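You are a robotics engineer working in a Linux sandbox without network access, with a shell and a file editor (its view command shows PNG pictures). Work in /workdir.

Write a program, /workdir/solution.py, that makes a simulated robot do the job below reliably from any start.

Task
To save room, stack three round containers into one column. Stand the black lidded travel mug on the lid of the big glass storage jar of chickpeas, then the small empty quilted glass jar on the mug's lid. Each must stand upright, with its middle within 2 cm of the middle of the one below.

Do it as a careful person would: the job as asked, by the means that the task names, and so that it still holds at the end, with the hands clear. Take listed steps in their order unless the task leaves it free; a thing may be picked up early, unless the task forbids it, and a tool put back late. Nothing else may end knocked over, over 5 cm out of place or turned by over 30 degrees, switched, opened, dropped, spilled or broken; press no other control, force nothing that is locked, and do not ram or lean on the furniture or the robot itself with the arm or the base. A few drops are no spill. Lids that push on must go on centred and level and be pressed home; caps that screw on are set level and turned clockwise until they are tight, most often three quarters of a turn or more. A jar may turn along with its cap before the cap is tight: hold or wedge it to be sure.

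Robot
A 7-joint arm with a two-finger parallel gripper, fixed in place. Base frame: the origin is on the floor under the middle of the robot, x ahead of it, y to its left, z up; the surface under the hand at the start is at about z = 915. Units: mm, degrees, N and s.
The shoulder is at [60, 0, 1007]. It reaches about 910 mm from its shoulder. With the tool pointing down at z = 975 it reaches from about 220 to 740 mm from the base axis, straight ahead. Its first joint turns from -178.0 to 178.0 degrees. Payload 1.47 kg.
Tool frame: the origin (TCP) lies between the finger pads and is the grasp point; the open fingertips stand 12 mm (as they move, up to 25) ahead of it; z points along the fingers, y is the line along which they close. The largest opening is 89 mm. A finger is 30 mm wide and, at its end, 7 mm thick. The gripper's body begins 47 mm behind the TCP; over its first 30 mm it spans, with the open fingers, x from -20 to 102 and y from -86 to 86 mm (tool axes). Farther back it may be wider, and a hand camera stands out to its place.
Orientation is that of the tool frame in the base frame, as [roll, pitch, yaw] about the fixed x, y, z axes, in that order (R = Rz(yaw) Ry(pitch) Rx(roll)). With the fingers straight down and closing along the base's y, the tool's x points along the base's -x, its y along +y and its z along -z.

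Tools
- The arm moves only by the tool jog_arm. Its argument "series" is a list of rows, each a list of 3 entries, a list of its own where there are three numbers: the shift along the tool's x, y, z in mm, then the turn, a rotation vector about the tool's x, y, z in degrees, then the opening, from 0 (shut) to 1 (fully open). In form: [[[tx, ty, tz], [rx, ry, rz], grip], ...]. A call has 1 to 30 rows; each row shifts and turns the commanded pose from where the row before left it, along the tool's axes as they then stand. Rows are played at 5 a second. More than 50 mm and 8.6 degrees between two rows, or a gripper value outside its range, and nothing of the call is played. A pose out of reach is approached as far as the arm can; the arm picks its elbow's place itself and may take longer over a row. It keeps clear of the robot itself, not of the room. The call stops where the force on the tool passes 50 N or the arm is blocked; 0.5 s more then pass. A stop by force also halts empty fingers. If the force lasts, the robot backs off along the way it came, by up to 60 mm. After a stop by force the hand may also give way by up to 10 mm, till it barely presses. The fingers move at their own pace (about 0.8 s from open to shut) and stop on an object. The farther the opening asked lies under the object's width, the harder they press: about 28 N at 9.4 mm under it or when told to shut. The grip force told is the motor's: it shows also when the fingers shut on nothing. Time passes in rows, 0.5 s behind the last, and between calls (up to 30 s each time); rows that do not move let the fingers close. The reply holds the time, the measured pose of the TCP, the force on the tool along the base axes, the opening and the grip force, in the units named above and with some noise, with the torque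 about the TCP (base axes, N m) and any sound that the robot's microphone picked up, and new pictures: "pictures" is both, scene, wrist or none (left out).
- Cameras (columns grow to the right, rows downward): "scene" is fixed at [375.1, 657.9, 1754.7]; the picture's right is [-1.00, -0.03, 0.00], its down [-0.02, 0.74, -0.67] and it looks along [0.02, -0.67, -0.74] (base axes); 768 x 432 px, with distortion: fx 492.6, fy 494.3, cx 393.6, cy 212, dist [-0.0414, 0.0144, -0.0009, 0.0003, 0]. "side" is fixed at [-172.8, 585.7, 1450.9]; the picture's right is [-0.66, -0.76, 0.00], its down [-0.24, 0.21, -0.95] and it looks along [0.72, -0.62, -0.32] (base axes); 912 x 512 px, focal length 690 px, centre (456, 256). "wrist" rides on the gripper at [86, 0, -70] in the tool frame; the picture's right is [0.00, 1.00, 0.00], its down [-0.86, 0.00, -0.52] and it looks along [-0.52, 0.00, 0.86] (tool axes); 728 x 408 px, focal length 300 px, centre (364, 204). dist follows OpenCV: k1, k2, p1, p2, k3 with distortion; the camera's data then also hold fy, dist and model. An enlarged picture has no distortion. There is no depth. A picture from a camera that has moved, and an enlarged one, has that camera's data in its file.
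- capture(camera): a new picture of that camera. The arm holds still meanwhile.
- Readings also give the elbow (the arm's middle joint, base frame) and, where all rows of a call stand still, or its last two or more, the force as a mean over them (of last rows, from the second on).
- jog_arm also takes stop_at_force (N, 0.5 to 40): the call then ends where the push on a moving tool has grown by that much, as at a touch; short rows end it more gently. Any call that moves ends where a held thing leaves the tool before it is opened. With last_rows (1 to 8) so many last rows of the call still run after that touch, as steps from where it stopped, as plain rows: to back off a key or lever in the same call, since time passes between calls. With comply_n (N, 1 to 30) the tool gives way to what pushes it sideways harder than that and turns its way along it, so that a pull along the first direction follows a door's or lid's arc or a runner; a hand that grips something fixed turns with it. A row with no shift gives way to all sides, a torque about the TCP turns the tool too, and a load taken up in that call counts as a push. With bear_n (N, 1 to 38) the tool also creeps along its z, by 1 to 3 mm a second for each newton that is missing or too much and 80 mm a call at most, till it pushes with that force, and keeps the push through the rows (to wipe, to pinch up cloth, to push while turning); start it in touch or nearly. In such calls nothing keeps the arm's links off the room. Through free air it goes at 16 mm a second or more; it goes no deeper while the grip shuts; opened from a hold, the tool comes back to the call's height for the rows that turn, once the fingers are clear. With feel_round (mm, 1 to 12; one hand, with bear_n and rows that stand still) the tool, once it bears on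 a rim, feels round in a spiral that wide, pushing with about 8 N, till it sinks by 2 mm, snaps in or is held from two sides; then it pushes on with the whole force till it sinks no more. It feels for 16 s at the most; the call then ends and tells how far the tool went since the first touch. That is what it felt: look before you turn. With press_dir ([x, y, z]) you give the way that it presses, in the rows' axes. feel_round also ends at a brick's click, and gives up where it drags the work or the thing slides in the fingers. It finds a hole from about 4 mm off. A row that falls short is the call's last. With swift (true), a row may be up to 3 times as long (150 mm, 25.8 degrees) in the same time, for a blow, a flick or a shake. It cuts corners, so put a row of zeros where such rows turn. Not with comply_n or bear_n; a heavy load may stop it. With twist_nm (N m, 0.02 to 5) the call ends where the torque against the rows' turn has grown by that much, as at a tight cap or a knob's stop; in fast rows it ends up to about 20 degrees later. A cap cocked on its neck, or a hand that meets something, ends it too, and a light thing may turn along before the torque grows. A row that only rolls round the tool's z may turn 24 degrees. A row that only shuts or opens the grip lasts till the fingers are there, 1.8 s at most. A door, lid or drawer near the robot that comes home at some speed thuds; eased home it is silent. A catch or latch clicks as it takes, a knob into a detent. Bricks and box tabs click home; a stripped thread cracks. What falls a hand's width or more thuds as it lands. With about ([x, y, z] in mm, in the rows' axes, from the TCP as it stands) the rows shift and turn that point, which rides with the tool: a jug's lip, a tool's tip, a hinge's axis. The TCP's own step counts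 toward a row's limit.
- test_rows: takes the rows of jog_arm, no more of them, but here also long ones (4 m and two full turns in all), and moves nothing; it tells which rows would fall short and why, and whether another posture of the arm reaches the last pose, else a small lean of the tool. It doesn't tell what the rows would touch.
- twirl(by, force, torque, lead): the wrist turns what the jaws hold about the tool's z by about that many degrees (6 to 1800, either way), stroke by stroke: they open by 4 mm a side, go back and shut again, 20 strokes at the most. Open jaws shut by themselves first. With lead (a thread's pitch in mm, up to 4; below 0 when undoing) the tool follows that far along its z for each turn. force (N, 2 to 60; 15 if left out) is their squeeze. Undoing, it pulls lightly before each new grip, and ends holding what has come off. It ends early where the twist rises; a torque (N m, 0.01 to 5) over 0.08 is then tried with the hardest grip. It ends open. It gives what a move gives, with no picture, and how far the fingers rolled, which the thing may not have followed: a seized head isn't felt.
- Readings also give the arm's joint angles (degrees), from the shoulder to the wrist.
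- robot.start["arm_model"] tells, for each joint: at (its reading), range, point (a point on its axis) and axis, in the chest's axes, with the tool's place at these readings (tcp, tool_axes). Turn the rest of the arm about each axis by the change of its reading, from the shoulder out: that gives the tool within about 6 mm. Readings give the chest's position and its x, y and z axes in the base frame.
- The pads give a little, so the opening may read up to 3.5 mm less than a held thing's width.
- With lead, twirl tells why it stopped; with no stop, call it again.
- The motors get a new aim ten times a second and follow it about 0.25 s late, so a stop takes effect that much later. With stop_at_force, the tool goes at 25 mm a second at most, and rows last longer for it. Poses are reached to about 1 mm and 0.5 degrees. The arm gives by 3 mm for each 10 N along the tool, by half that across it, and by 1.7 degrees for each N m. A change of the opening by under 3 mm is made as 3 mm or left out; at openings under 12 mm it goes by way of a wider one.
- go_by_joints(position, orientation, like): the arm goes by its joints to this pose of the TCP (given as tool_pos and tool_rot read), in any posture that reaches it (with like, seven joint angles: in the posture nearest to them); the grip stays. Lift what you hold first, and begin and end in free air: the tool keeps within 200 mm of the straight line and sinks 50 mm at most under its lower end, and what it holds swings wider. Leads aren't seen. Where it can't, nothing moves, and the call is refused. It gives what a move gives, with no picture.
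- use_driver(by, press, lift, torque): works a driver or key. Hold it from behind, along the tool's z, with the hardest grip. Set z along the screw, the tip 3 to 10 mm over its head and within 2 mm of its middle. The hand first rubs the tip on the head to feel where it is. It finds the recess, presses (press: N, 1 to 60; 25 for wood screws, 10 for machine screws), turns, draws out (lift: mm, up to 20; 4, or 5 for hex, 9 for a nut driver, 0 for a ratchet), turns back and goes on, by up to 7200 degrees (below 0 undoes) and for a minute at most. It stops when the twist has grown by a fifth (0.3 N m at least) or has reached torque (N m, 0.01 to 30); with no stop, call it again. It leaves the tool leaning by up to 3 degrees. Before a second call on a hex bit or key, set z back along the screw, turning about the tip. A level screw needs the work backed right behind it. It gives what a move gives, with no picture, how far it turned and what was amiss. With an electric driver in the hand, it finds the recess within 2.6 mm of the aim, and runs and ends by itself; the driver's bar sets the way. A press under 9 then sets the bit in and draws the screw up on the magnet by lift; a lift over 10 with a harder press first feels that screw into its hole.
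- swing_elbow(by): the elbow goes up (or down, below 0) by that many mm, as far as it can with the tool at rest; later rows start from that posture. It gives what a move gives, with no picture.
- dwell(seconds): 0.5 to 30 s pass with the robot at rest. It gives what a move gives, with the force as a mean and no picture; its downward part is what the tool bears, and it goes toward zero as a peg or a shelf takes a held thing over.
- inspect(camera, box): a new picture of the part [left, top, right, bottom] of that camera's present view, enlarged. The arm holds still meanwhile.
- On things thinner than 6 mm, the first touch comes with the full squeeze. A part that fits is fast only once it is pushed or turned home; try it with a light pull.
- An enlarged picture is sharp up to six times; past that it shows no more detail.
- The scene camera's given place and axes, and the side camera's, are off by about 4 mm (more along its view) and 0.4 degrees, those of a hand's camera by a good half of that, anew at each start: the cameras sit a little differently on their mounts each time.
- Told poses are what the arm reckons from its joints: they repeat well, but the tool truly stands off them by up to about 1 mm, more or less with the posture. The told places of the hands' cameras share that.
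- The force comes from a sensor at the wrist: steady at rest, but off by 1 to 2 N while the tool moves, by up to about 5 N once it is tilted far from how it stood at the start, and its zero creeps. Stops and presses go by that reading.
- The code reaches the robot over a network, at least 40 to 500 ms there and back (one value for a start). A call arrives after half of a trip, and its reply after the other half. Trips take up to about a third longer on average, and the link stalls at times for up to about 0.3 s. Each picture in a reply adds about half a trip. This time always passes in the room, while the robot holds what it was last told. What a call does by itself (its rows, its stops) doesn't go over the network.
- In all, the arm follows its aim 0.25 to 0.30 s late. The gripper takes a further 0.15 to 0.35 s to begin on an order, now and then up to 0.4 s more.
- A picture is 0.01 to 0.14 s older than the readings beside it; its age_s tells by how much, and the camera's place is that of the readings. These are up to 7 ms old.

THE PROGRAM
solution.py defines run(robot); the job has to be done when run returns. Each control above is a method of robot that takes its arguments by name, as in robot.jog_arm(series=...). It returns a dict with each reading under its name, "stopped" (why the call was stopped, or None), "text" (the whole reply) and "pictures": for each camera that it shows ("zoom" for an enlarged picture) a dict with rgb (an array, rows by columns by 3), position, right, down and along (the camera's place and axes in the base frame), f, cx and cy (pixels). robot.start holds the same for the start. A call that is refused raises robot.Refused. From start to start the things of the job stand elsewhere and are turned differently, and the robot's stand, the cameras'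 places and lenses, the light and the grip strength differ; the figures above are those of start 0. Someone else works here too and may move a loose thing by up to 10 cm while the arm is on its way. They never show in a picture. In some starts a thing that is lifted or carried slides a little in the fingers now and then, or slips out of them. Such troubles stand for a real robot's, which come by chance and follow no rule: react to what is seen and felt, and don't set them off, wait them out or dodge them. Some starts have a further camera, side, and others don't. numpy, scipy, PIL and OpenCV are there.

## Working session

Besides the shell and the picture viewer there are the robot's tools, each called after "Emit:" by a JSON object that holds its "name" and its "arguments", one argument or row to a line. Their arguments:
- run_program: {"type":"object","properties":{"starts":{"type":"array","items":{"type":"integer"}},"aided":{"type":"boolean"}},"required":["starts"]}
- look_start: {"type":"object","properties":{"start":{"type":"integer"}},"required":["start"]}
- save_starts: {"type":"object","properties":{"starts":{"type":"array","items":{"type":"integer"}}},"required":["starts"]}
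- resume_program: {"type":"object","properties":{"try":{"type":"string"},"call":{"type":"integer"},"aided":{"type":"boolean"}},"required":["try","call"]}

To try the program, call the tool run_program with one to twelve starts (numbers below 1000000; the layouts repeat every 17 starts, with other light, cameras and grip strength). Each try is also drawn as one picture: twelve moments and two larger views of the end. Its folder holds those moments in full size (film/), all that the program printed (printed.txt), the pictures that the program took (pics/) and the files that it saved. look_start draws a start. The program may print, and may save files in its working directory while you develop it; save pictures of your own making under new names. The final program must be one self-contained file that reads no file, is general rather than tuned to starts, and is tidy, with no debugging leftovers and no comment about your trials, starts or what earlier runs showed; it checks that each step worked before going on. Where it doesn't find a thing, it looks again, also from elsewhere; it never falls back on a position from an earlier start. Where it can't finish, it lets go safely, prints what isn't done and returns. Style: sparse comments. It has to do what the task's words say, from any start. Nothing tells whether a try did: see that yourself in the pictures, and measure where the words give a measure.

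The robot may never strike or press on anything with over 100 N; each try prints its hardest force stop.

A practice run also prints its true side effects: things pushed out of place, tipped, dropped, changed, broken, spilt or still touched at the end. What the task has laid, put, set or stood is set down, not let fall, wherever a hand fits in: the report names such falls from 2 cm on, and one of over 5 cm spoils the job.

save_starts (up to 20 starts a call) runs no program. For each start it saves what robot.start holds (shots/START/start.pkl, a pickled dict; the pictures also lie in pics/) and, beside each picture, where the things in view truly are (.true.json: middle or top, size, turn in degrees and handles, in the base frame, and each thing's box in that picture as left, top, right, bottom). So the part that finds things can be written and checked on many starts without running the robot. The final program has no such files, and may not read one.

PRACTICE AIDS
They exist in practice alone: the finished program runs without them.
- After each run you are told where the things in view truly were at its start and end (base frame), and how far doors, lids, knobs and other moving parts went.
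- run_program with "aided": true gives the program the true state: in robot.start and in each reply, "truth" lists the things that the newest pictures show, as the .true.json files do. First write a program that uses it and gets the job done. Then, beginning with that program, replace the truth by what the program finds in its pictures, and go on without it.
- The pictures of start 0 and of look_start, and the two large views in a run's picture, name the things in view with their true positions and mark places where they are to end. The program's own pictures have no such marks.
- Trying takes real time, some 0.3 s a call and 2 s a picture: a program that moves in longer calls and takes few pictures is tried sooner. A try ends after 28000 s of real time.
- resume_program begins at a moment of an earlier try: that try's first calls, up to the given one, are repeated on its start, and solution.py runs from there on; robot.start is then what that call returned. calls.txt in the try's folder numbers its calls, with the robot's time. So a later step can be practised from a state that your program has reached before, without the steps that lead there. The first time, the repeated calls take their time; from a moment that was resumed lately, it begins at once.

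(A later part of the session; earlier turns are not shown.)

View /workdir/runs/034_start115/film.png

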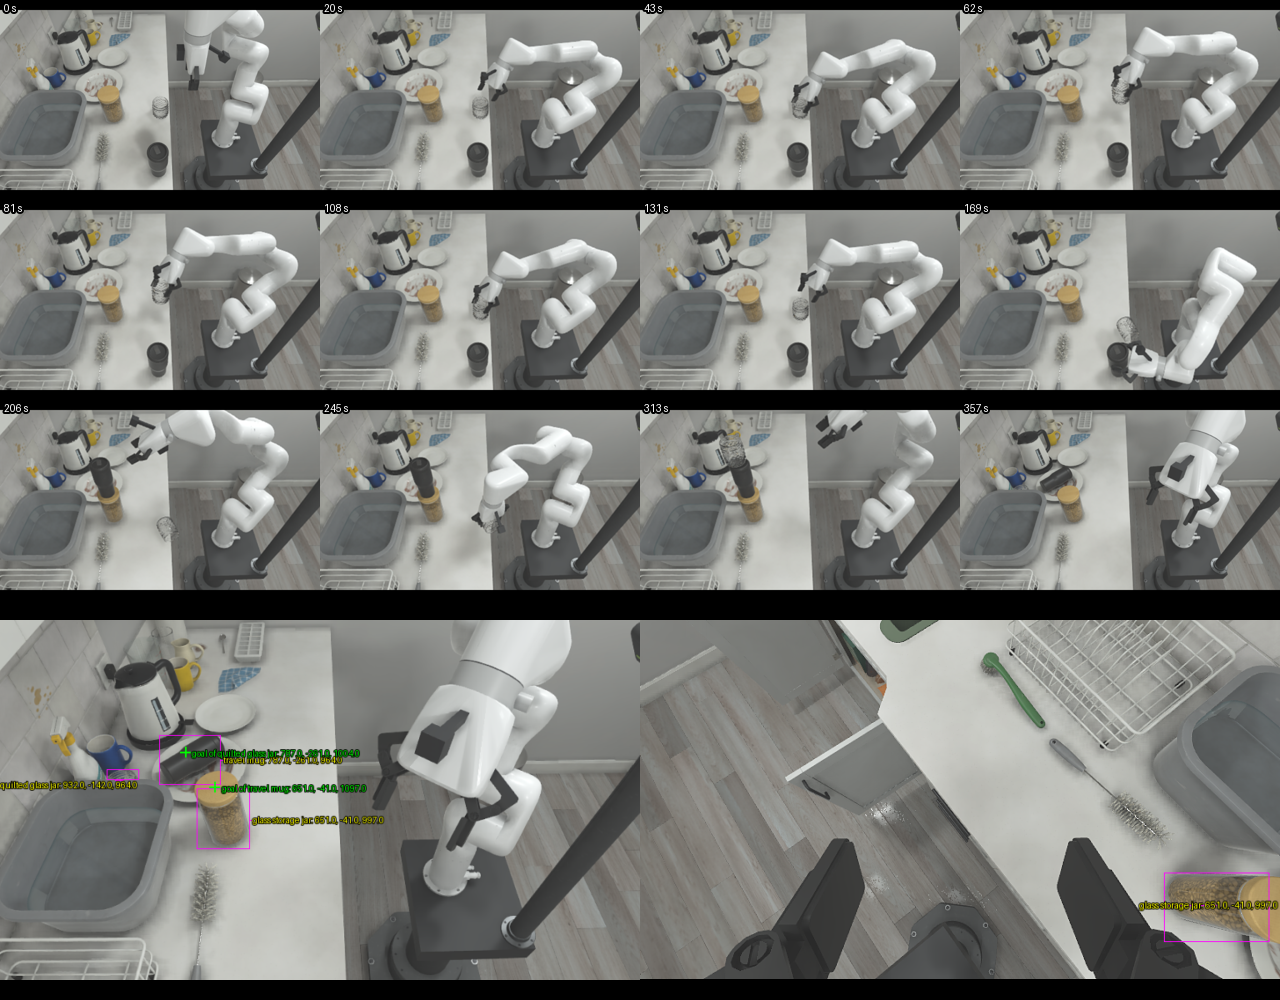

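```bash
cd /workdir; ls; ls dev runs | head -100; wc dev/prog.py
```

```text
dev
pics
runs
shots
solution.py
start0
dev:
__pycache__
aided_solution.py
data.py
ed.py
exp.py
g.py
kin.py
ld.py
lying.py
mont.py
probe.py
prof.py
prog.py
prog_v1.py
prog_v2.py
replay.py
s2.py
sab.py
show.py
slips.py
t1.py
t10.py
t11.py
t12.py
t13.py
t14.py
t2.py
t3.py
t4.py
t5.py
t6.py
t7.py
t8.py
t9.py
v1.py
vis.py
wm.py
wrap.py

runs:
002_start0
003_start0
004_start0
004_start1
004_start2
004_start3
004_start4
004_start7
005_start10
005_start11
005_start12
005_start13
005_start14
005_start15
005_start16
005_start2
005_start5
005_start6
005_start8
005_start9
006_start10
006_start11
006_start12
006_start15
006_start16
006_start5
006_start6
006_start8
006_start9
007_start17
007_start18
007_start19
007_start25
007_start27
007_start30
008_start35
008_start36
008_start37
008_start39
008_start40
008_start42
008_start44
008_start46
008_start47
008_start48
008_start49
008_start50
009_start47
010_start47
011_start47
012_start115
012_start52
012_start55
012_start59
012_start62
012_start64
012_start65
012_start66
012_start67
  840  4160 36435 dev/prog.py
```

```bash
cd /workdir; sed -n 1,430p dev/prog.py
```

```text
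"""Stand the travel mug on the storage jar, and the quilted jar on the mug.

Things are found in the hand camera's pictures by laying their round profiles on the edges seen.
A pose is (x, y, z, heading, roll, pitch); with no roll or pitch the fingers are level, camera on top.
"""
import copy
import itertools
from contextlib import suppress
from dataclasses import dataclass, replace
from functools import cached_property

import cv2
import numpy as np
from scipy.ndimage import maximum_filter
from scipy.spatial.transform import Rotation

X, Y, UP = np.eye(3)
COUNTER = 915.0
AREA = ((310, 810), (-680, 580))
LOOKOUTS = ((500, 0), (500, -260), (500, 260), (660, -130), (660, 130), (400, -440), (400, 440))
SHOULDER = np.array([60.0, 0.0, 1007.0])
LEVEL_HAND = np.column_stack([UP, -Y, X])
CAMERA_AT, CAMERA_DIP = np.array([86.0, 0.0, -70.0]), 31  # in the tool frame
PALM = 42  # free room behind the TCP
FINGERTIP = np.array([-15.0, 0.0, 25.0])  # the lower edge of the shut fingers
CENTRED, ALLOWED = 9, 20
SURE = 0.5  # a match of at least this score needs no second look
ATTEMPTS = 12

# Balls (x, y, z, radius) in the tool frame that cover the open hand; the last is the wrist.
HAND = np.array([(x, side * y, z, r) for side in (-1, 1) for x, y, z, r in (
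    (8, 47, 4, 8), (-8, 47, 4, 8), (8, 50, -10, 9), (-8, 50, -10, 9), (8, 54, -25, 11), (-8, 54, -25, 11),
    (0, 64, -40, 14), (0, 73, -58, 14), (0, 60, -80, 16), (0, 35, -70, 26), (0, 25, -105, 36))]
    + [(86, 0, -72, 28), (-48, 0, -115, 32), (0, 0, -145, 45), (0, 0, -190, 48), (0, 0, -245, 55),
       (-76, 0, -247, 70)], float)


class Retry(Exception):
    """A step did not work, and is worth another try."""


class Stuck(Exception):
    """The job cannot go on."""


def unit(v):
    return v / np.linalg.norm(v, axis=-1, keepdims=True)


def level(azimuth):
    return np.array([np.cos(np.radians(azimuth)), np.sin(np.radians(azimuth)), 0.0])


def azimuth_of(v, near=0.0):
    return near + (np.degrees(np.arctan2(v[1], v[0])) - near + 180) % 360 - 180


def apart(a, b):
    return np.linalg.norm(a[:2] - b[:2])


# Things

@dataclass(frozen=True)
class Kind:
    name: str
    height: float
    radius: float
    hold: float  # the best height for the fingers
    parts: tuple  # convex pieces of the profile that shows, as (height, radius) pairs
    cue: str
    edge: str

    @property
    def profile(self):
        return sum(self.parts, ())


JAR = Kind("storage jar", 180, 50, 0, (((164, 50), (178.5, 50), (180, 48.5)),), "wood", "wood")
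MUG = Kind("travel mug", 175, 41, 134, (((0, 32), (2, 33.3), (62, 34.3)),
                                        ((62, 34.3), (82, 39), (153, 40.7), (167, 40.7), (175, 36.5))), "black", "shade")
GLASS = Kind("quilted jar", 98, 40, 55, (((0, 35.5), (5, 38.5), (15, 40.3), (72, 40.3), (93, 39), (98, 37.7)),),
             "facets", "shade")


@dataclass
class Thing:
    kind: Kind
    base: np.ndarray
    axis: np.ndarray
    score: float = 0.0

    @property
    def top(self):
        return self.base + self.kind.height * self.axis

    @property
    def middle(self):
        return (self.base + self.top) / 2

    @property
    def upright(self):
        return self.axis[2] > 0.9

    def shifted(self, shift):
        return replace(self, base=self.base + shift)

    def swung(self, degrees):
        axis = level(azimuth_of(self.axis) + degrees)
        return replace(self, base=self.middle - axis * self.kind.height / 2, axis=axis)

    def rings(self, profile, count=72, grow=0.0):
        a = unit(np.cross(self.axis, X if self.upright else UP))
        t = np.linspace(0, 2 * np.pi, count, endpoint=False)[:, None]
        ring = np.cos(t) * a + np.sin(t) * np.cross(self.axis, a)
        return np.vstack([self.base + h * self.axis + (r + grow) * ring for h, r in profile])

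    def patch(self, heights, offsets):
        """A level grid of points through the axis of a lying thing."""
        side = np.cross(UP, self.axis)
        return np.array([self.base + h * self.axis + s * side for h in heights for s in offsets])

    def probes(self):
        """Points that show just inside the thing, and points that show beside it."""
        height, radius = self.kind.height, self.kind.radius
        if self.upright:
            heights = np.linspace(self.kind.profile[0][0], height, 6)[1:]
            body = list(zip(heights, np.interp(heights, *np.transpose(self.kind.profile))))
            return self.rings(body, 8, -8), self.rings(body[1::3], 16, 16)
        return [np.vstack([self.patch(np.linspace(-grow, height + grow, 8), (-radius - grow, radius + grow)),
                           self.patch((-grow, height + grow), np.linspace(-25, 25, 4))]) for grow in (-4, 20)]


# Seeing

def sample(image, uv):
    flat = uv.reshape(-1, uv.shape[-2], 2).astype(np.float32)
    out = np.concatenate([cv2.remap(image, part, None, cv2.INTER_LINEAR)
                          for part in np.array_split(flat, len(flat) // 30000 + 1)])
    return out.reshape(uv.shape[:-1] + image.shape[2:])


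def blur(image, sigma):
    return cv2.GaussianBlur(image, (0, 0), sigma)


def gradient(image, sigma):
    return np.dstack(np.gradient(blur(image, sigma))[::-1]) * (2.5 * np.hypot(sigma, 0.8))


class View:
    """A picture, its camera, and maps of how much each pixel looks like each material."""

    def __init__(self, picture, offset=0.0):
        self.rgb = picture["rgb"].astype(np.float32) + 4
        self.position = np.array(picture["position"]) + offset
        self.axes = np.array([picture["right"], picture["down"], picture["along"]])
        self.f, self.centre = picture["f"], np.array([picture["cx"], picture["cy"]]) - 0.5
        self.grey = self.rgb.mean(2)
        self.shade = -np.log(self.grey)
        low, high = np.percentile(self.grey, [55, 90])
        self.white = np.median(self.rgb[(self.grey >= low) & (self.grey <= high)], axis=0)
        self.free = np.zeros_like(self.grey)
        self.free[3:-3, 3:-3] = 1

    def project(self, points):
        local = (points - self.position) @ self.axes.T
        return self.centre + self.f * local[..., :2] / np.maximum(local[..., 2:], 5)

    def behind(self, bodies):
        """The same view, less what these convex bodies hide."""
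        view = copy.copy(self)
        view.free = self.free.copy()
        for points in bodies:
            cv2.fillConvexPoly(view.free, cv2.convexHull(self.project(points).astype(np.int32)), 0)
        return view

    @cached_property
    def tint(self):
        r, g, b = cv2.split(np.log(blur(self.rgb, 0.8) / self.white))
        return (r + g) / 2 - b, r - g

    @cached_property
    def wood(self):
        yellow, red = self.tint
        return np.clip((yellow - 0.6 * np.maximum(red - 0.5 * yellow, 0)) / 0.5, 0, 1)

    @cached_property
    def black(self):
        return np.clip((0.62 - self.grey / self.white.mean()) / 0.17, 0, 1)

    @cached_property
    def facets(self):
        grey = blur(self.grey, 0.6)
        closed = cv2.morphologyEx(grey, cv2.MORPH_CLOSE, np.ones((7, 7)))
        lines = np.clip((closed - grey) / self.white.mean() / 0.1 - 0.4, 0, 1)
        plain = np.clip(2 - np.hypot(*self.tint) / 0.1, 0, 1)
        return np.clip(2.5 * blur(lines * plain, 2.5), 0, 1)


def outline(view, thing):
    """Points on the thing's silhouette, and their outward normals in the picture."""
    hulls = []
    for part in thing.kind.parts:
        points = thing.rings(part)
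        uv = view.project(points).astype(np.float32)
        order = cv2.convexHull(uv, returnPoints=False)[:, 0]
        hulls.append((points[order], uv[order]))
    found = []
    for points, uv in hulls:
        step = np.roll(uv, -1, 0) - uv
        length = np.r_[0, np.cumsum(np.linalg.norm(step, axis=1))]
        at = np.arange(0, length[-1], max(2.5, length[-1] / 160))
        k = np.searchsorted(length, at, "right") - 1
        share = ((at - length[k]) / (length[k + 1] - length[k]))[:, None]
        spots = points[k] + share * (np.roll(points, -1, 0) - points)[k]
        normals = unit(step[k][:, ::-1] * [1, -1])
        keep = [all(cv2.pointPolygonTest(other, tuple(p), False) < 0 for _, other in hulls if other is not uv)
                for p in view.project(spots) + normals]
        found.append(np.hstack([spots, normals])[keep])
    found = np.vstack(found)
    return found[:, :3], found[:, 3:]


def edge_support(view, slope, points, normals, gap):
    """How well the picture's edges agree with each of many outlines."""
    def soft(v):
        return v / (v + 0.15)

    uv = view.project(points)
    seen, g = sample(view.free, uv), sample(slope, uv)
    across = -(g * normals).sum(-1)
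    along = np.abs(g[..., 0] * normals[:, 1] - g[..., 1] * normals[:, 0])
    beyond = np.abs((sample(slope, uv + gap * normals) * normals).sum(-1))
    value = soft(np.maximum(across - along, 0)) - 0.5 * soft(beyond)
    return (value * seen).sum(-1) / np.maximum(seen.sum(-1), 0.4 * len(normals))


def align(view, cue, silhouette, span, ways, play=0.0):
    """The shift along the ways, up to span, that lays a silhouette on a cue's edges; and its score."""
    reach = 7 if len(ways) < 3 else 5
    grid = np.array(list(itertools.product(range(-reach, reach + 1), repeat=len(ways))))
    shift, step = np.zeros(3), span / reach
    while True:
        points, normals = silhouette(shift)
        if len(points) < 10:
            return shift, 0.0
        scale = view.f / np.linalg.norm(points - view.position, axis=1).mean()
        sigma = max(0.7, max(0.5 * step, play) * scale)
        shifts = step * grid @ np.array(ways)
        score = edge_support(view, gradient(cue, sigma), points + shifts[:, None], normals, 2 + 2.5 * sigma)
        shift = shift + shifts[score.argmax()]
        if step < 0.3:
            return shift, score.max()
        step /= 3


def camera_offset(view, tcp, axes, width):
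    """How far the camera sits from its told place (tool axes), judged by the open fingers."""
    w, tip = width / 2, 11.5
    edges = [((12, w, tip), (-12, w, tip)), ((-15, w, 8), (-15, w, -20)),
             ((15, w + 6, tip), (15, w + 3, tip)), ((15, w + 7, 0), (15, w + 7, 9))]
    points, normals = [], []
    for side, ends in itertools.product((-1, 1), edges):
        line = tcp + (np.linspace(*ends, 12) * [1, side, 1]) @ axes.T
        du, dv = unit(view.project(line[-1]) - view.project(line[0]))
        points.extend(line)
        normals.extend([(-side * dv, side * du)] * len(line))
    shift, score = align(view, view.shade, lambda by: (np.array(points) + by, np.array(normals)), 7, axes.T)
    return -shift @ axes, score


def best(things):
    return max(things, key=lambda thing: thing.score, default=None)


def fit(view, thing, span):
    shift, score = align(view, getattr(view, thing.kind.edge),
                         lambda by: outline(view, thing.shifted(by)), span, (X, Y), play=1.2)
    return replace(thing.shifted(shift), score=score)


def refit(view, thing, span=18):
    """The thing where it shows best near its supposed place."""
    if thing.upright:
        return fit(view, thing, span)
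    for swings in (-16, -8, 0, 8, 16), (-4, -2, 0, 2, 4):
        thing = best(fit(view, thing.swung(swing), span) for swing in swings)
    return thing


def quilting(view, thing):
    """How much pattern shows near a lying thing's base; a mouth has only its thread, which runs across."""
    uv = view.project(thing.patch(range(6, 28), range(-26, 27))).reshape(22, 53, 2)
    return np.abs(np.diff(sample(blur(view.shade, 1.5), uv))).mean()


def slide(view, thing):
    """How far a held thing shows to have slid down along its axis."""
    ways = [thing.axis, 0.4 * unit(np.cross(thing.axis, view.axes[0]))]
    shift, _ = align(view, getattr(view, thing.kind.cue), lambda by: outline(view, thing.shifted(by - 20 * thing.axis)),
                     25, ways, play=1)
    return 20 - shift @ thing.axis


def guesses(view, kind, height, axes):
    """The likeliest places for a thing's middle, by its material inside its outline and not outside."""
    cue = blur(getattr(view, kind.cue), 1.5)
    xs, ys = (np.arange(low, high, 7.0) for low, high in AREA)
    places = np.stack(np.meshgrid(xs, ys, [height]), -1).reshape(-1, 1, 3)
    things, scores = [Thing(kind, -axis * kind.height / 2, axis) for axis in axes], []
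    for thing in things:
        means = []
        for points in thing.probes():
            uv = view.project(places + points)
            seen = sample(view.free, uv)
            means.append((sample(cue, uv) * seen).sum(1) / np.maximum(seen.sum(1), 0.6 * len(points)))
        scores.append((means[0] - 0.7 * means[1]).reshape(len(ys), len(xs)))
    score, which = np.max(scores, 0), np.argmax(scores, 0).ravel()
    peaks = np.flatnonzero((score == maximum_filter(score, 11)) & (score > 0.2))
    peaks = peaks[np.argsort(-score.flat[peaks])][:3]
    return [replace(things[which[k]].shifted(places[k, 0]), score=score.flat[k]) for k in peaks]


def search(view, kind, floors, may_lie=False):
    """The best match in the whole view, scored by material and outline together; or None."""
    def matches(height, axes):
        for guess in guesses(view, kind, height, axes):
            ways = [guess] if guess.upright else [guess, guess.swung(180)]
            thing = best(refit(view, way, 21) for way in ways)
            yield replace(thing, score=np.sqrt(guess.score * max(thing.score, 0)))

    found = [thing for floor in floors for thing in matches(floor + kind.height / 2, [UP])]
    if may_lie and not any(thing.score > 0.58 for thing in found):
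        found += matches(COUNTER + kind.radius, [level(a) for a in range(0, 180, 12)])
    return best(thing for thing in found if thing.score > 0.36)


# Poses and plans

def posed(position, heading, pitch, roll=0.0):
    return np.r_[position, heading, roll, pitch]


def tool_axes(pose):
    return Rotation.from_euler("ZXY", pose[3:], degrees=True).as_matrix() @ LEVEL_HAND


def radial(point):
    return azimuth_of(point[:3] - SHOULDER)


def shifted(pose, shift):
    return np.r_[pose[:3] + shift, pose[3:]]


def backed(pose, distance):
    return shifted(pose, -distance * tool_axes(pose)[:, 2])


def at_height(pose, height):
    return np.r_[pose[:2], height, pose[3:]]


def drawn_in(pose, radius):
    return shifted(pose, -level(radial(pose)) * max(apart(pose, SHOULDER) - radius, 0))


def aimed(point, height, pitch, aside=0.0):
    """The pose at this height from which the camera sees a point, so far aside in the picture."""
    pose = posed(point, radial(point), pitch)
    camera = tool_axes(pose) @ CAMERA_AT
    sight = tool_axes(posed(point, radial(point), max(pitch + CAMERA_DIP, 58))) @ [0, aside, 1]
    return shifted(pose, sight * (height + camera[2] - point[2]) / sight[2] - camera)


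def strain(pose):
    """How much too near the shoulder, or too far from it, the wrist is at or just behind a pose."""
    reaches = [np.linalg.norm(backed(pose, distance)[:3] - SHOULDER) for distance in (247, 347)]
    return max(330 - min(reaches), max(reaches) - 680, 0)


def path(poses, step, swing=6.0):
    """Evenly spaced poses from the first one, which is left out, through the others."""
    points = []
    for a, b in zip(poses, poses[1:]):
        count = max(np.linalg.norm((b - a)[:3]) / step, np.linalg.norm((b - a)[3:]) / swing, 1)
        points.extend(np.linspace(a, b, int(np.ceil(count)) + 1)[1:])
    return points


def clearance(poses, balls, obstacles):
    """The least gap between the hand or forearm and the upright obstacles along a way."""
    spots = np.array([pose[:3] + balls[:, :3] @ tool_axes(pose).T for pose in path(poses, 40, 20)])
    forearm = np.linspace(spots[:, -1], SHOULDER + 270 * UP, 8, axis=1)
    spots, radii = np.hstack([spots, forearm]), np.r_[balls[:, 3], [70] * 8]
    gaps = [np.inf]
    for thing in obstacles:
        beside = np.linalg.norm((spots - thing.base)[..., :2], axis=-1) - thing.kind.radius
        above = spots[..., 2] - thing.top[2]
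        gaps.append((np.hypot(np.maximum(beside, 0), np.maximum(above, 0)) - radii).min())
    return min(gaps)


@dataclass(frozen=True)
class Grip:
    """A hold on a thing's upper end, with the fingers leaning toward its base."""
    kind: Kind
    lean: float
    short: float = 0.0  # the TCP stays this far short of the thing's axis

    @cached_property
    def hang(self):
        """How far the TCP is from the base; the palm has to clear the top."""
        lean = np.radians(max(self.lean, 1))
        clear = [h - (PALM - (r - self.short) * np.cos(lean)) / np.sin(lean) for h, r in self.kind.profile]
        return max(self.kind.hold, *clear)

    def hover(self, support):
        """A height at which the thing clears a support, however far it has slid in the fingers."""
        return support.top[2] + self.kind.height + 22

    def resting(self, support, side):
        """The pose that stands the thing on a support, with the hand turned to one side if need be."""
        swings = range(30 if self.lean < 30 else 0, 76, 15)  # a level hand straight ahead would flip the wrist
        thing = Thing(self.kind, support.top, UP)
        poses = [self.pose(thing, radial(thing.base) + side * swing) for swing in swings]
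        return poses[np.argmin([strain(pose) + 0.2 * swing for pose, swing in zip(poses, swings)])]

    def pose(self, thing, heading, roll=0.0):
```

```bash
cd /workdir; sed -n 430,900p dev/prog.py
```

```text
    def pose(self, thing, heading, roll=0.0):
        if thing.upright:
            pose = posed(np.zeros(3), heading, self.lean)
        else:
            pose = posed(np.zeros(3), azimuth_of(thing.axis, heading), 90 + self.lean, roll)
        return shifted(pose, thing.base - self.held(pose).base)

    def held(self, pose):
        axes, lean = tool_axes(pose), np.radians(self.lean)
        axis, inward = axes @ [np.cos(lean), 0, -np.sin(lean)], axes @ [np.sin(lean), 0, np.cos(lean)]
        return Thing(self.kind, pose[:3] + self.short * inward - self.hang * axis, axis)

    def balls(self):
        lean, radius = np.radians(self.lean), self.kind.radius
        return [(-t * np.cos(lean), 0, t * np.sin(lean), radius) for t in np.linspace(0, self.hang - 20, 4)]


# The mug is taken from the side, below its lid, which is wider than its body and only pushed on.
GRIPS = {MUG: [Grip(MUG, 0, 3)], GLASS: [Grip(GLASS, lean) for lean in (50, 45, 55, 40, 60, 35, 65, 70)]}


@dataclass
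class Plan:
    grip: Grip
    side: float  # +1 where the hand points left of the way out from the shoulder, else -1
    route: list  # poses from the travelling height down toward the thing
    grasp: np.ndarray
    lifted: np.ndarray
    cost: float


def plans(thing, support, cruise):
    """Ways to take a thing; a lying one is stood up in the hand on the way back."""
    kind, outward = thing.kind, radial(thing.middle)
    inward = np.copysign(1, radial(support.top) - outward)
    if thing.upright:
        for (rank, grip), swing in itertools.product(enumerate(GRIPS[kind]), range(-90, 91, 5)):
            grasp = grip.pose(thing, outward + swing)
            height = max(cruise, grip.hover(support))
            high = drawn_in(at_height(backed(grasp, 100), height), 560)
            side = np.sign(swing) or inward
            cost = 3 * rank + 0.4 * abs(swing) + 0.5 * strain(grasp) + 15 * (side != inward)
            yield Plan(grip, side, [high], grasp, at_height(grasp, min(grasp[2] + 130, height)), cost)
        return
    for lean, roll, swing, near in itertools.product(range(-16, 25, 8), range(-30, 31, 15), (-40, 0, 40), (-90, 90)):
        grip, bearing = Grip(kind, lean, 5), outward + swing
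        grasp = grip.pose(thing, bearing + near, roll)
        spot = (SHOULDER + 420 * level(bearing))[:2]
        route = [posed([*spot, max(cruise + 30, grip.hover(support))], bearing, 15), posed([*spot, 1300], bearing, 60),
                 posed([*spot, 1130], bearing, 90), posed([*spot, 1130], grasp[3], 90)]
        cost = (abs(lean - 8) + 0.5 * abs(roll) + 0.2 * abs(swing) + 0.1 * abs(grasp[3] - bearing)
                + 0.5 * strain(grasp))
        yield Plan(grip, inward, route, grasp, backed(grasp, 100), cost)


# The arm

class Arm:
    def __init__(self, robot):
        self.robot, self.opening, self.holding, self.lid_loose = robot, 1.0, False, False
        self.offset, self.offset_score = np.zeros(3), 0.3
        start = robot.start
        self.note(start, radial(np.array(start["tool_pos"])) - start["joint angles"][6])

    def note(self, reply, heading):
        self.axes = Rotation.from_euler("xyz", reply["tool_rot"], degrees=True).as_matrix()
        turn, roll, pitch = Rotation.from_matrix(self.axes @ LEVEL_HAND.T).as_euler("ZXY", degrees=True)
        self.pose = posed(reply["tool_pos"], azimuth_of(level(turn), heading), pitch, roll)
        self.width = reply["width"]
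        for sound in reply.get("heard", "").split(", "):
            self.lid_loose = {"pop": True, "snap": False}.get(sound, self.lid_loose)
        if self.holding and (self.width < 60 or reply["grasp_force"] < 6):
            self.holding = False
            raise Retry("it slipped out of the fingers")

    def rows(self, poses):
        rows, position, axes = [], self.pose[:3], self.axes
        for pose in poses:
            turn = Rotation.from_matrix(axes.T @ tool_axes(pose)).as_rotvec(degrees=True)
            rows.append([((pose[:3] - position) @ axes).tolist(), turn.tolist(), self.opening])
            position, axes = pose[:3], tool_axes(pose)
        return rows

    def reaches(self, poses):
        rows = self.rows(path([self.pose, *poses], 300, 45)[:30])
        try:
            return "would fall short" not in self.robot.test_rows(series=rows)["text"]
        except self.robot.Refused:
            return False

    def move(self, target, step=30, **stops):
        """Go straight toward a pose; tell whether nothing stopped the arm."""
        for _ in range(3):
            poses = path([self.pose, target], step)
            reply = self.robot.jog_arm(series=self.rows(poses[:30]), pictures="none", **stops)
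            self.note(reply, (self.pose[3] + poses[:30][-1][3]) / 2)
            if reply["stopped"] or len(poses) <= 30:
                return not reply["stopped"]
        return False

    def go(self, target, step=30, **stops):
        if not self.move(target, step, **stops) or np.linalg.norm((self.pose - target)[:3]) > 6:
            raise Retry("the arm was stopped on its way")

    def stay(self, rows, **options):
        reply = self.robot.jog_arm(series=[[[0, 0, 0], [0, 0, 0], self.opening]] * rows, pictures="none", **options)
        self.note(reply, self.pose[3])

    def fingers(self, opening):
        self.opening, self.holding = min(opening, 1.0), False
        self.stay(3)

    def unfold(self, pose):
        """Turn the camera outward and take a posture with the elbow up."""
        self.move(posed([*self.pose[:2], max(self.pose[2], 1280)], 0, 90))
        self.move(pose)
        orientation = Rotation.from_matrix(tool_axes(pose)).as_euler("xyz", degrees=True)
        try:
            self.note(self.robot.go_by_joints(position=pose[:3].tolist(), orientation=orientation.tolist(),
                                              like=[0, -50, 0, 110, 0, 75, 0]), pose[3])
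        except self.robot.Refused:
            pass

    def look(self, calibrate=False):
        picture = self.robot.capture(camera="wrist")["pictures"]["wrist"]
        if calibrate:
            offset, score = camera_offset(View(picture), self.pose[:3], self.axes, self.width)
            if score > self.offset_score:
                self.offset, self.offset_score = offset, score
        return View(picture, self.axes @ self.offset)

    def finger_hulls(self):
        finger = np.array([(x, self.width / 2 + y, z) for x in (-18, 18)
                           for y, z in ((-2, 15), (11, 15), (-3, -30), (22, -30), (-15, -47), (45, -47))])
        return [self.pose[:3] + (finger * [1, side, 1]) @ self.axes.T for side in (-1, 1)]

    def zoom(self, point):
        """A view around a point, enlarged four times."""
        view = self.look()
        half = np.array(view.grey.shape[::-1]) // 8
        middle = np.clip(view.project(point), half, 7 * half).astype(int)
        reply = self.robot.inspect(camera="wrist", box=[*(middle - half).tolist(), *(middle + half).tolist()])
        return View(reply["pictures"]["zoom"], self.axes @ self.offset)


# The job

class Job:
    def __init__(self, robot):
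        self.arm = Arm(robot)
        self.known = {}
        self.plan = None
        self.way_out = []
        self.blocked = []  # grasps that met something

    @property
    def cruise(self):
        return max([1330] + [thing.top[2] + 50 for thing in self.known.values()])

    def others(self, kind):
        return [thing for thing in self.known.values() if thing.kind is not kind and thing.upright]

    def look(self, kind, floor, calibrate=False):
        """A view for finding a thing that stands at this height, less the fingers and what else may hide it."""
        things = [thing for thing in self.others(kind) if thing.top[2] > floor + 10]
        if self.arm.holding:
            things.append(self.plan.grip.held(self.arm.pose))
        bodies = [thing.rings(((0, thing.kind.profile[0][1]), *thing.kind.profile), 24, 2) for thing in things]
        return self.arm.look(calibrate).behind(bodies + self.arm.finger_hulls())

    def track(self, thing):
        """The thing as seen now near its supposed place, or None."""
        seen = refit(self.look(thing.kind, thing.base[2]), thing)
        return seen if seen.score > (0.27 if thing.upright else 0.17) else None

    def examine(self, thing):
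        """A lying thing seen closely from straight above, with its base at the right end; or None."""
        self.arm.move(drawn_in(aimed(thing.middle, self.cruise, 90 - CAMERA_DIP), 640))
        view = self.arm.zoom(thing.middle)
        ways = [refit(view, thing.swung(swing)) for swing in (0, 180)]
        seen = max(ways, key=lambda way: quilting(view, way)) if thing.kind is GLASS else best(ways)
        return seen if seen.score > 0.18 else None

    def find(self, kind, floors, may_lie=False):
        """Look for a thing from here, then over its last place, then from elsewhere."""
        def spot(point):
            if point is not None:
                self.arm.move(drawn_in(aimed(point, cruise, 45), 540))
            return search(self.look(kind, floors[0], calibrate=True), kind, floors, may_lie)

        points = [np.r_[place, floors[0]] for place in LOOKOUTS]
        if kind in self.known:
            points.insert(0, self.known.pop(kind).middle)
        cruise, found = max(self.cruise, self.arm.pose[2]), []
        for point in [None, *points]:
            thing = spot(point)
            if thing and not (thing.upright and thing.score > SURE):
                thing = spot(thing.middle) or thing
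            if thing and not thing.upright:
                thing = self.examine(thing)
            if thing and (thing.score > SURE or not thing.upright):
                found = [thing]
                break
            found += [thing] if thing else []
        if not found:
            raise Stuck(f"the {kind.name} was not found")
        self.known[kind] = best(found)
        return self.known[kind]

    def choose_plan(self, thing, support):
        obstacles = [other for other in self.others(thing.kind) if apart(other.base, thing.middle) > 45]
        ranked = []
        for plan in plans(thing, support, self.cruise):
            way_in = [*plan.route, backed(plan.grasp, 100), plan.grasp]
            laden = np.vstack([plan.grip.balls(), HAND])
            gap = min(clearance(way_in, HAND, obstacles),
                      clearance([plan.grasp, plan.lifted, *plan.route[::-1]], laden, obstacles))
            if gap > -2:
                tried = sum(np.abs(plan.grasp - pose).max() < 14 for pose in self.blocked)
                ranked.append((plan.cost + 3 * max(25 - gap, 0) + 40 * tried, plan, way_in))
        can_place, refusals = {}, 0
        for _, plan, way_in in sorted(ranked, key=lambda entry: entry[0]):
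            hold = plan.grip, plan.side
            if hold not in can_place:
                rest = plan.grip.resting(support, plan.side)
                can_place[hold] = self.arm.reaches([at_height(rest, plan.grip.hover(support)), rest, backed(rest, 75)])
            if can_place[hold]:
                if self.arm.reaches([*way_in, plan.lifted]):
                    return plan
                refusals += 1
                if refusals > 60:
                    break
        raise Retry("no free way leads to it")

    def withdraw(self):
        while self.way_out:
            self.arm.go(self.way_out[-1])
            self.way_out.pop()

    def held_well(self):
        """The mug's lid keeps it from sliding far unless it pops off; the jar has to be looked at."""
        if self.plan.grip.kind is MUG:
            return not self.arm.lid_loose
        return slide(self.arm.look(), self.plan.grip.held(self.arm.pose)) < 12

    def pick(self, thing, support):
        plan = self.plan = self.choose_plan(thing, support)
        self.arm.move(at_height(self.arm.pose, max(self.arm.pose[2], self.cruise)))
        for pose in plan.route:
            self.arm.go(pose)
            self.way_out.append(pose)
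        self.way_out.append(backed(plan.grasp, 100))
        for distance, slack in (100, 14), (60, 3.5):
            self.arm.go(backed(plan.grasp, distance))
            seen = self.track(thing)
            if seen is None or apart(seen.top, thing.top) > slack:
                raise Retry("it is no longer where it was seen")
            thing = self.known[thing.kind] = seen
            grasp = plan.grip.pose(thing, *plan.grasp[3:5])
            plan.grasp, plan.lifted = grasp, plan.lifted + grasp - plan.grasp
        if not self.arm.move(plan.grasp, step=10, stop_at_force=5):
            self.blocked.append(plan.grasp)
            raise Retry("the fingers met something on their way to it")
        self.arm.fingers(0.0)
        if not 73 < self.arm.width < 85:
            raise Retry("the fingers did not close on it")
        self.arm.holding = True
        self.way_out.pop()
        self.arm.go(plan.lifted, step=10)
        if not self.held_well():
            raise Retry("it slid in the fingers")
        self.withdraw()

    def sight(self, support):
        """Find the support again, looking past the held thing."""
        grip, kind, floor = self.plan.grip, support.kind, support.base[2]
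        for aside in 0.85, 0.85, 1.2, 0.85, 0.5, 0.85:
            self.arm.move(aimed(support.top, grip.hover(support), max(grip.lean, 0), -self.plan.side * aside))
            seen = self.track(support)
            if seen and apart(seen.base, support.base) < 12:
                self.known[kind] = seen
                return seen
            support = search(self.look(kind, floor), kind, [floor]) or support
        raise Retry(f"the {kind.name} is not in sight")

    def set_down(self, rest):
        """Lower the held thing until it touches; it may have slid down in the fingers."""
        self.arm.move(shifted(rest, 24 * UP), step=4, stop_at_force=4)
        expected = rest[2]
        for _ in range(5):
            if self.arm.move(shifted(rest, -8 * UP), step=0.8, stop_at_force=3):
                break
            if abs(self.arm.pose[2] - expected) < 2:
                return True
            expected = self.arm.pose[2]
        return False

    def release(self):
        """Ease the grip and sink a little before opening, so that no ledge rides along on a finger."""
        self.arm.fingers((self.arm.width + 5) / 89)
        self.arm.move(shifted(self.arm.pose, -4 * UP), step=2, stop_at_force=3)
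        self.arm.fingers(1.0)
        self.arm.move(backed(self.arm.pose, 75), step=10)

    def place(self, support):
        """Stand the held thing on the support; return it as seen afterwards."""
        grip = self.plan.grip
        for _ in range(3):
            support = self.sight(support)
            if not self.held_well():
                raise Retry("it slid in the fingers")
            rest = grip.resting(support, self.plan.side)
            self.arm.go(at_height(rest, grip.hover(support)))
            self.way_out = [self.arm.pose]
            if self.set_down(rest):
                break
            self.withdraw()
        else:
            raise Retry("it found no footing")
        self.way_out = []
        thing = self.known[grip.kind] = Thing(grip.kind, support.top, UP)
        self.release()
        seen = self.track(thing)
        self.arm.move(aimed(thing.base, self.cruise, 35))
        seen = seen or self.track(thing)
        if not seen:
            raise Retry(f"it is not seen on the {support.kind.name}")
        self.known[grip.kind] = seen
        return seen

    def put_back(self):
        plan = self.plan
        if np.linalg.norm((self.arm.pose - plan.lifted)[:3]) > 6:
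            self.withdraw()
            for pose in [*plan.route, plan.lifted]:
                self.arm.move(pose)
        self.way_out = list(plan.route)
        if not self.set_down(plan.grasp):
            counter = posed([*plan.grasp[:2], COUNTER + 10], plan.grasp[3], max(plan.grasp[5], 50))
            self.arm.move(counter, step=5, stop_at_force=4)
        self.release()

    def free_hand(self):
        """Put back what is still held, open, and rise to the travelling height."""
        if self.arm.holding:
            with suppress(Retry):
                self.put_back()
        if self.arm.opening < 1:
            self.arm.fingers(1.0)
        while self.way_out:
            self.arm.move(self.way_out.pop(), step=20)
        if self.arm.pose[2] < self.cruise - 10:
            self.arm.move(at_height(self.arm.pose, self.cruise))

    def press_lid(self, mug):
        """Press the lid home with the shut fingers; on the counter, rub it round in case it lies askew."""
        if not mug.upright:
            raise Stuck("the mug lies on its side with its lid off")
        pose = posed(mug.top, radial(mug.top), 50)
        touch = shifted(pose, -tool_axes(pose) @ FINGERTIP)
        self.arm.go(at_height(touch, self.cruise))
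        self.arm.fingers(0.0)
        self.way_out = [self.arm.pose]
        self.arm.move(shifted(touch, 25 * UP), step=5, stop_at_force=5)
        pressed = not self.arm.move(shifted(touch, -15 * UP), step=1.5, stop_at_force=22)
        if pressed and self.arm.lid_loose and mug.base[2] < COUNTER + 10:
            self.arm.stay(10, bear_n=20, feel_round=8, press_dir=(-UP @ self.arm.axes).tolist())
        self.withdraw()
        self.free_hand()

    def stack(self, kind, below, floor):
        thing = None
        for attempt in range(ATTEMPTS, -1, -1):
            try:
                if thing is None:
                    if kind not in self.known or self.known[kind].base[2] < floor + below.height / 2:
                        self.find(below, [floor])
                    thing = self.find(kind, [COUNTER, floor + below.height], may_lie=True)
                support = self.known[below]
                if self.arm.lid_loose and attempt:
                    self.press_lid(self.known[MUG])
                    thing = None
                elif apart(thing.base, support.base) < (CENTRED if attempt > 3 else ALLOWED - 6):
                    print(f"The {kind.name} stands on the {below.name}, "
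                          f"{apart(thing.base, support.base):.0f} mm off its middle.")
                    return
                elif attempt:
                    self.pick(thing, support)
                    thing = self.place(support)
            except Retry as reason:
                print(f"The {kind.name}: {reason}.")
                thing = None
                self.free_hand()
        raise Stuck("every attempt failed")


def run(robot):
    job = Job(robot)
    steps = [(MUG, JAR, COUNTER), (GLASS, MUG, COUNTER + JAR.height)]
    try:
        job.arm.unfold(posed([350, 0, job.cruise], 0, 46))
        while steps:
            job.stack(*steps[0])
            steps.pop(0)
    except (Stuck, robot.Refused) as reason:
        job.free_hand()
        for kind, below, _ in steps:
            print(f"Not done: the {kind.name} is not on the {below.name} ({reason}).")
        return
    job.arm.move(drawn_in(posed(job.arm.pose[:3], job.arm.pose[3], 45), 250))
    print("The column stands.")
```

```bash
cd /workdir; cat dev/aided_solution.py; echo ------; cat dev/wrap.py; echo ------; cat dev/show.py; echo -----; cat dev/t12.py; echo -----; cat dev/sab.py; echo ----; cat dev/ed.py; ls runs | tail -30
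```

```text
import sys
sys.path.insert(0,'/workdir/dev')
import wrap
def run(robot): wrap.run(robot)
------
import time,sys,pickle,inspect,traceback,importlib
sys.path.insert(0,'/workdir/dev')
import numpy as np
import prog
class Proxy:
    def __init__(s,r):
        s._r=r; s.t0=time.time(); s.start=r.start; s.Refused=r.Refused; s.log=[('start',dict(r.start))]; s.truth={t['name']:t for t in r.start.get('truth',[])}
    def __getattr__(s,n):
        f=getattr(s._r,n)
        def call(**kw):
            st=[fr.function for fr in inspect.stack(0)[1:7] if fr.filename.endswith(('prog.py','sab.py')) and fr.function not in('run','stack','look','move','go')]
            if len(s.log)>900 or time.time()-s.t0>900: raise SystemExit('watchdog')
            r=f(**kw); s.log.append(('/'.join(st[::-1]) or n,dict(r)))
            for t in r.get('truth',[]): s.truth[t['name']]=t
            return r
        return call
def run(robot,hook=None):
    p=Proxy(robot)
    if hook: hook(prog,p)
    try: prog.run(p)
    finally: pickle.dump(p.log,open('out.pkl','wb'))
------
import sys,pickle
d=sys.argv[1]; a=int(sys.argv[2]) if len(sys.argv)>2 else 0; b=int(sys.argv[3]) if len(sys.argv)>3 else 999
for k,(tag,r) in enumerate(pickle.load(open(d+'/out.pkl','rb'))):
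    if not a<=k<=b: continue
    tr={t['name'][0]:(tuple(int(x) for x in t['centre']),t.get('tilt')) for t in r.get('truth',[]) if t['name'] in ('travel mug','glass storage jar','quilted glass jar')}
    trs=' '.join(f'{k}{v[0]}{v[1]}' for k,v in tr.items()).replace(', ',',')
    if 'tool_pos' not in r: print(k,tag,'PIC' if r.get('pictures') else r['text'][:90].replace('\n',' '),trs); continue
    extra=[l for l in r['text'].split('\n') if not l.startswith(('t:','tool_','force','moment','width','grasp','joint','elbow','chest','mean'))]
    print(k,f"{tag:6} {r['t']:5.1f}",r['tool_pos'],r['force'],r['width'],r['grasp_force'],trs,[e[:60] for e in extra] or "")
-----
import sys,pickle,numpy as np,cv2,prog
from prog import *
from mont import mont
np.set_printoptions(precision=1,suppress=True,linewidth=200)
class R:
    class Refused(Exception): pass
    def __init__(s,log): s.log=log; s.k=0; s.start=log[0][1]
    def __getattr__(s,n):
        def f(**kw):
            s.k+=1
            if s.k>=len(s.log): raise SystemExit
            return s.log[s.k][1]
        return f
d=sys.argv[1]; a,b=map(int,sys.argv[2:4])
r=R(pickle.load(open(d+'/out.pkl','rb'))); ims=[]
N={JAR:'glass storage jar',MUG:'travel mug',GLASS:'quilted glass jar'}
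def tell(tag,view,t,kind):
    if not a<=r.k<=b: return
    T=[x for x in r.log[r.k][1].get('truth',[]) if x['name']==N[kind]]
    print(r.k,tag,kind.name,None if t is None else (t.middle[:2]-T[0]['centre'][:2] if T else t.middle,'up' if t.upright else round(azimuth_of(t.axis)),round(float(t.score),2)))
    im=view.rgb.clip(0,255).astype(np.uint8)[...,::-1].copy(); cv2.putText(im,f'{r.k} {tag}',(5,15),0,.5,(0,0,255),1)
    if t:
        for u in view.project(outline(view,t)[0]): cv2.circle(im,u.astype(int),1,(0,0,255))
        cv2.circle(im,view.project(t.base).astype(int),4,(255,0,0),-1)
    if tag in sys.argv[4:]: ims.append(im)
S,F=prog.search,prog.refit; depth=[0]
def search(view,kind,*a,**k):
    depth[0]+=1; t=S(view,kind,*a,**k); depth[0]-=1; tell('search',view,t,kind); return t
def refit(view,thing,*a):
    t=F(view,thing,*a)
    if not depth[0]: tell('refit',view,t,t.kind)
    return t
prog.search,prog.refit=search,refit
try: prog.run(r)
except SystemExit: pass
if ims: mont(ims[:9],'/tmp/v.png',3,300)
-----
"""Sabotage hooks for practice."""
import numpy as np
def hide_glass(prog,p):
    old=prog.Arm.look
    def look(self,calibrate=False):
        v=old(self,calibrate); t=p.truth.get('quilted glass jar')
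        return v.behind([prog.Thing(prog.GLASS,np.array(t['centre'])-49*prog.UP,prog.UP).rings(((0,40),(98,40)),24,12)]) if t else v
    prog.Arm.look=look
    S=prog.search
    prog.search.__defaults__=(False,)
    ex=prog.Job.examine
    def examine(self,thing):
        self.arm.move(prog.drawn_in(prog.aimed(thing.middle,self.cruise,59),640)); v=self.arm.zoom(thing.middle)
        w=[prog.refit(v,thing.swung(s)) for s in(0,180)]
        print('examine',thing.kind.name,thing.middle.round(),round(thing.score,2),[(round(x.score,2),round(100*float(prog.quilting(v,x)),1)) for x in w]); return None
    prog.Job.examine=examine
    def pick(self,thing,support):
        print('would pick',thing.kind.name,thing.middle.round(),round(thing.score,2)); raise prog.Stuck('x')
    prog.Job.pick=pick
    def stack(self,kind,below,floor):
        j=self.find(prog.JAR,[915.]); self.find(prog.MUG,[915.])
        pick(self,self.find(prog.GLASS,[915.,j.top[2]+175],True),None)
    prog.Job.stack=stack
----
s=open('/workdir/dev/prog.py').read()
def rep(a,b,n=1):
    global s
    assert s.count(a)==n,(a,s.count(a))
    s=s.replace(a,b)
def between(a,b,new):
    global s
    assert s.count(a)==1,(a,s.count(a))
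    i=s.index(a); j=s.index(b,i+1) if b else len(s)
    s=s[:i]+new+s[j:]
def save(): open('/workdir/dev/prog.py','w').write(s)
024_start115
024_start3
024_start30
024_start47
024_start62
024_start66
024_start76
025_start115
025_start16
025_start3
025_start30
025_start47
025_start62
025_start66
025_start76
026_start3
027_start47
028_start62
029_start76
030_start0
030_start12
030_start2
030_start5
030_start9
031_start62
032_start66
033_start30
034_start115
035_start76
036_start3
```

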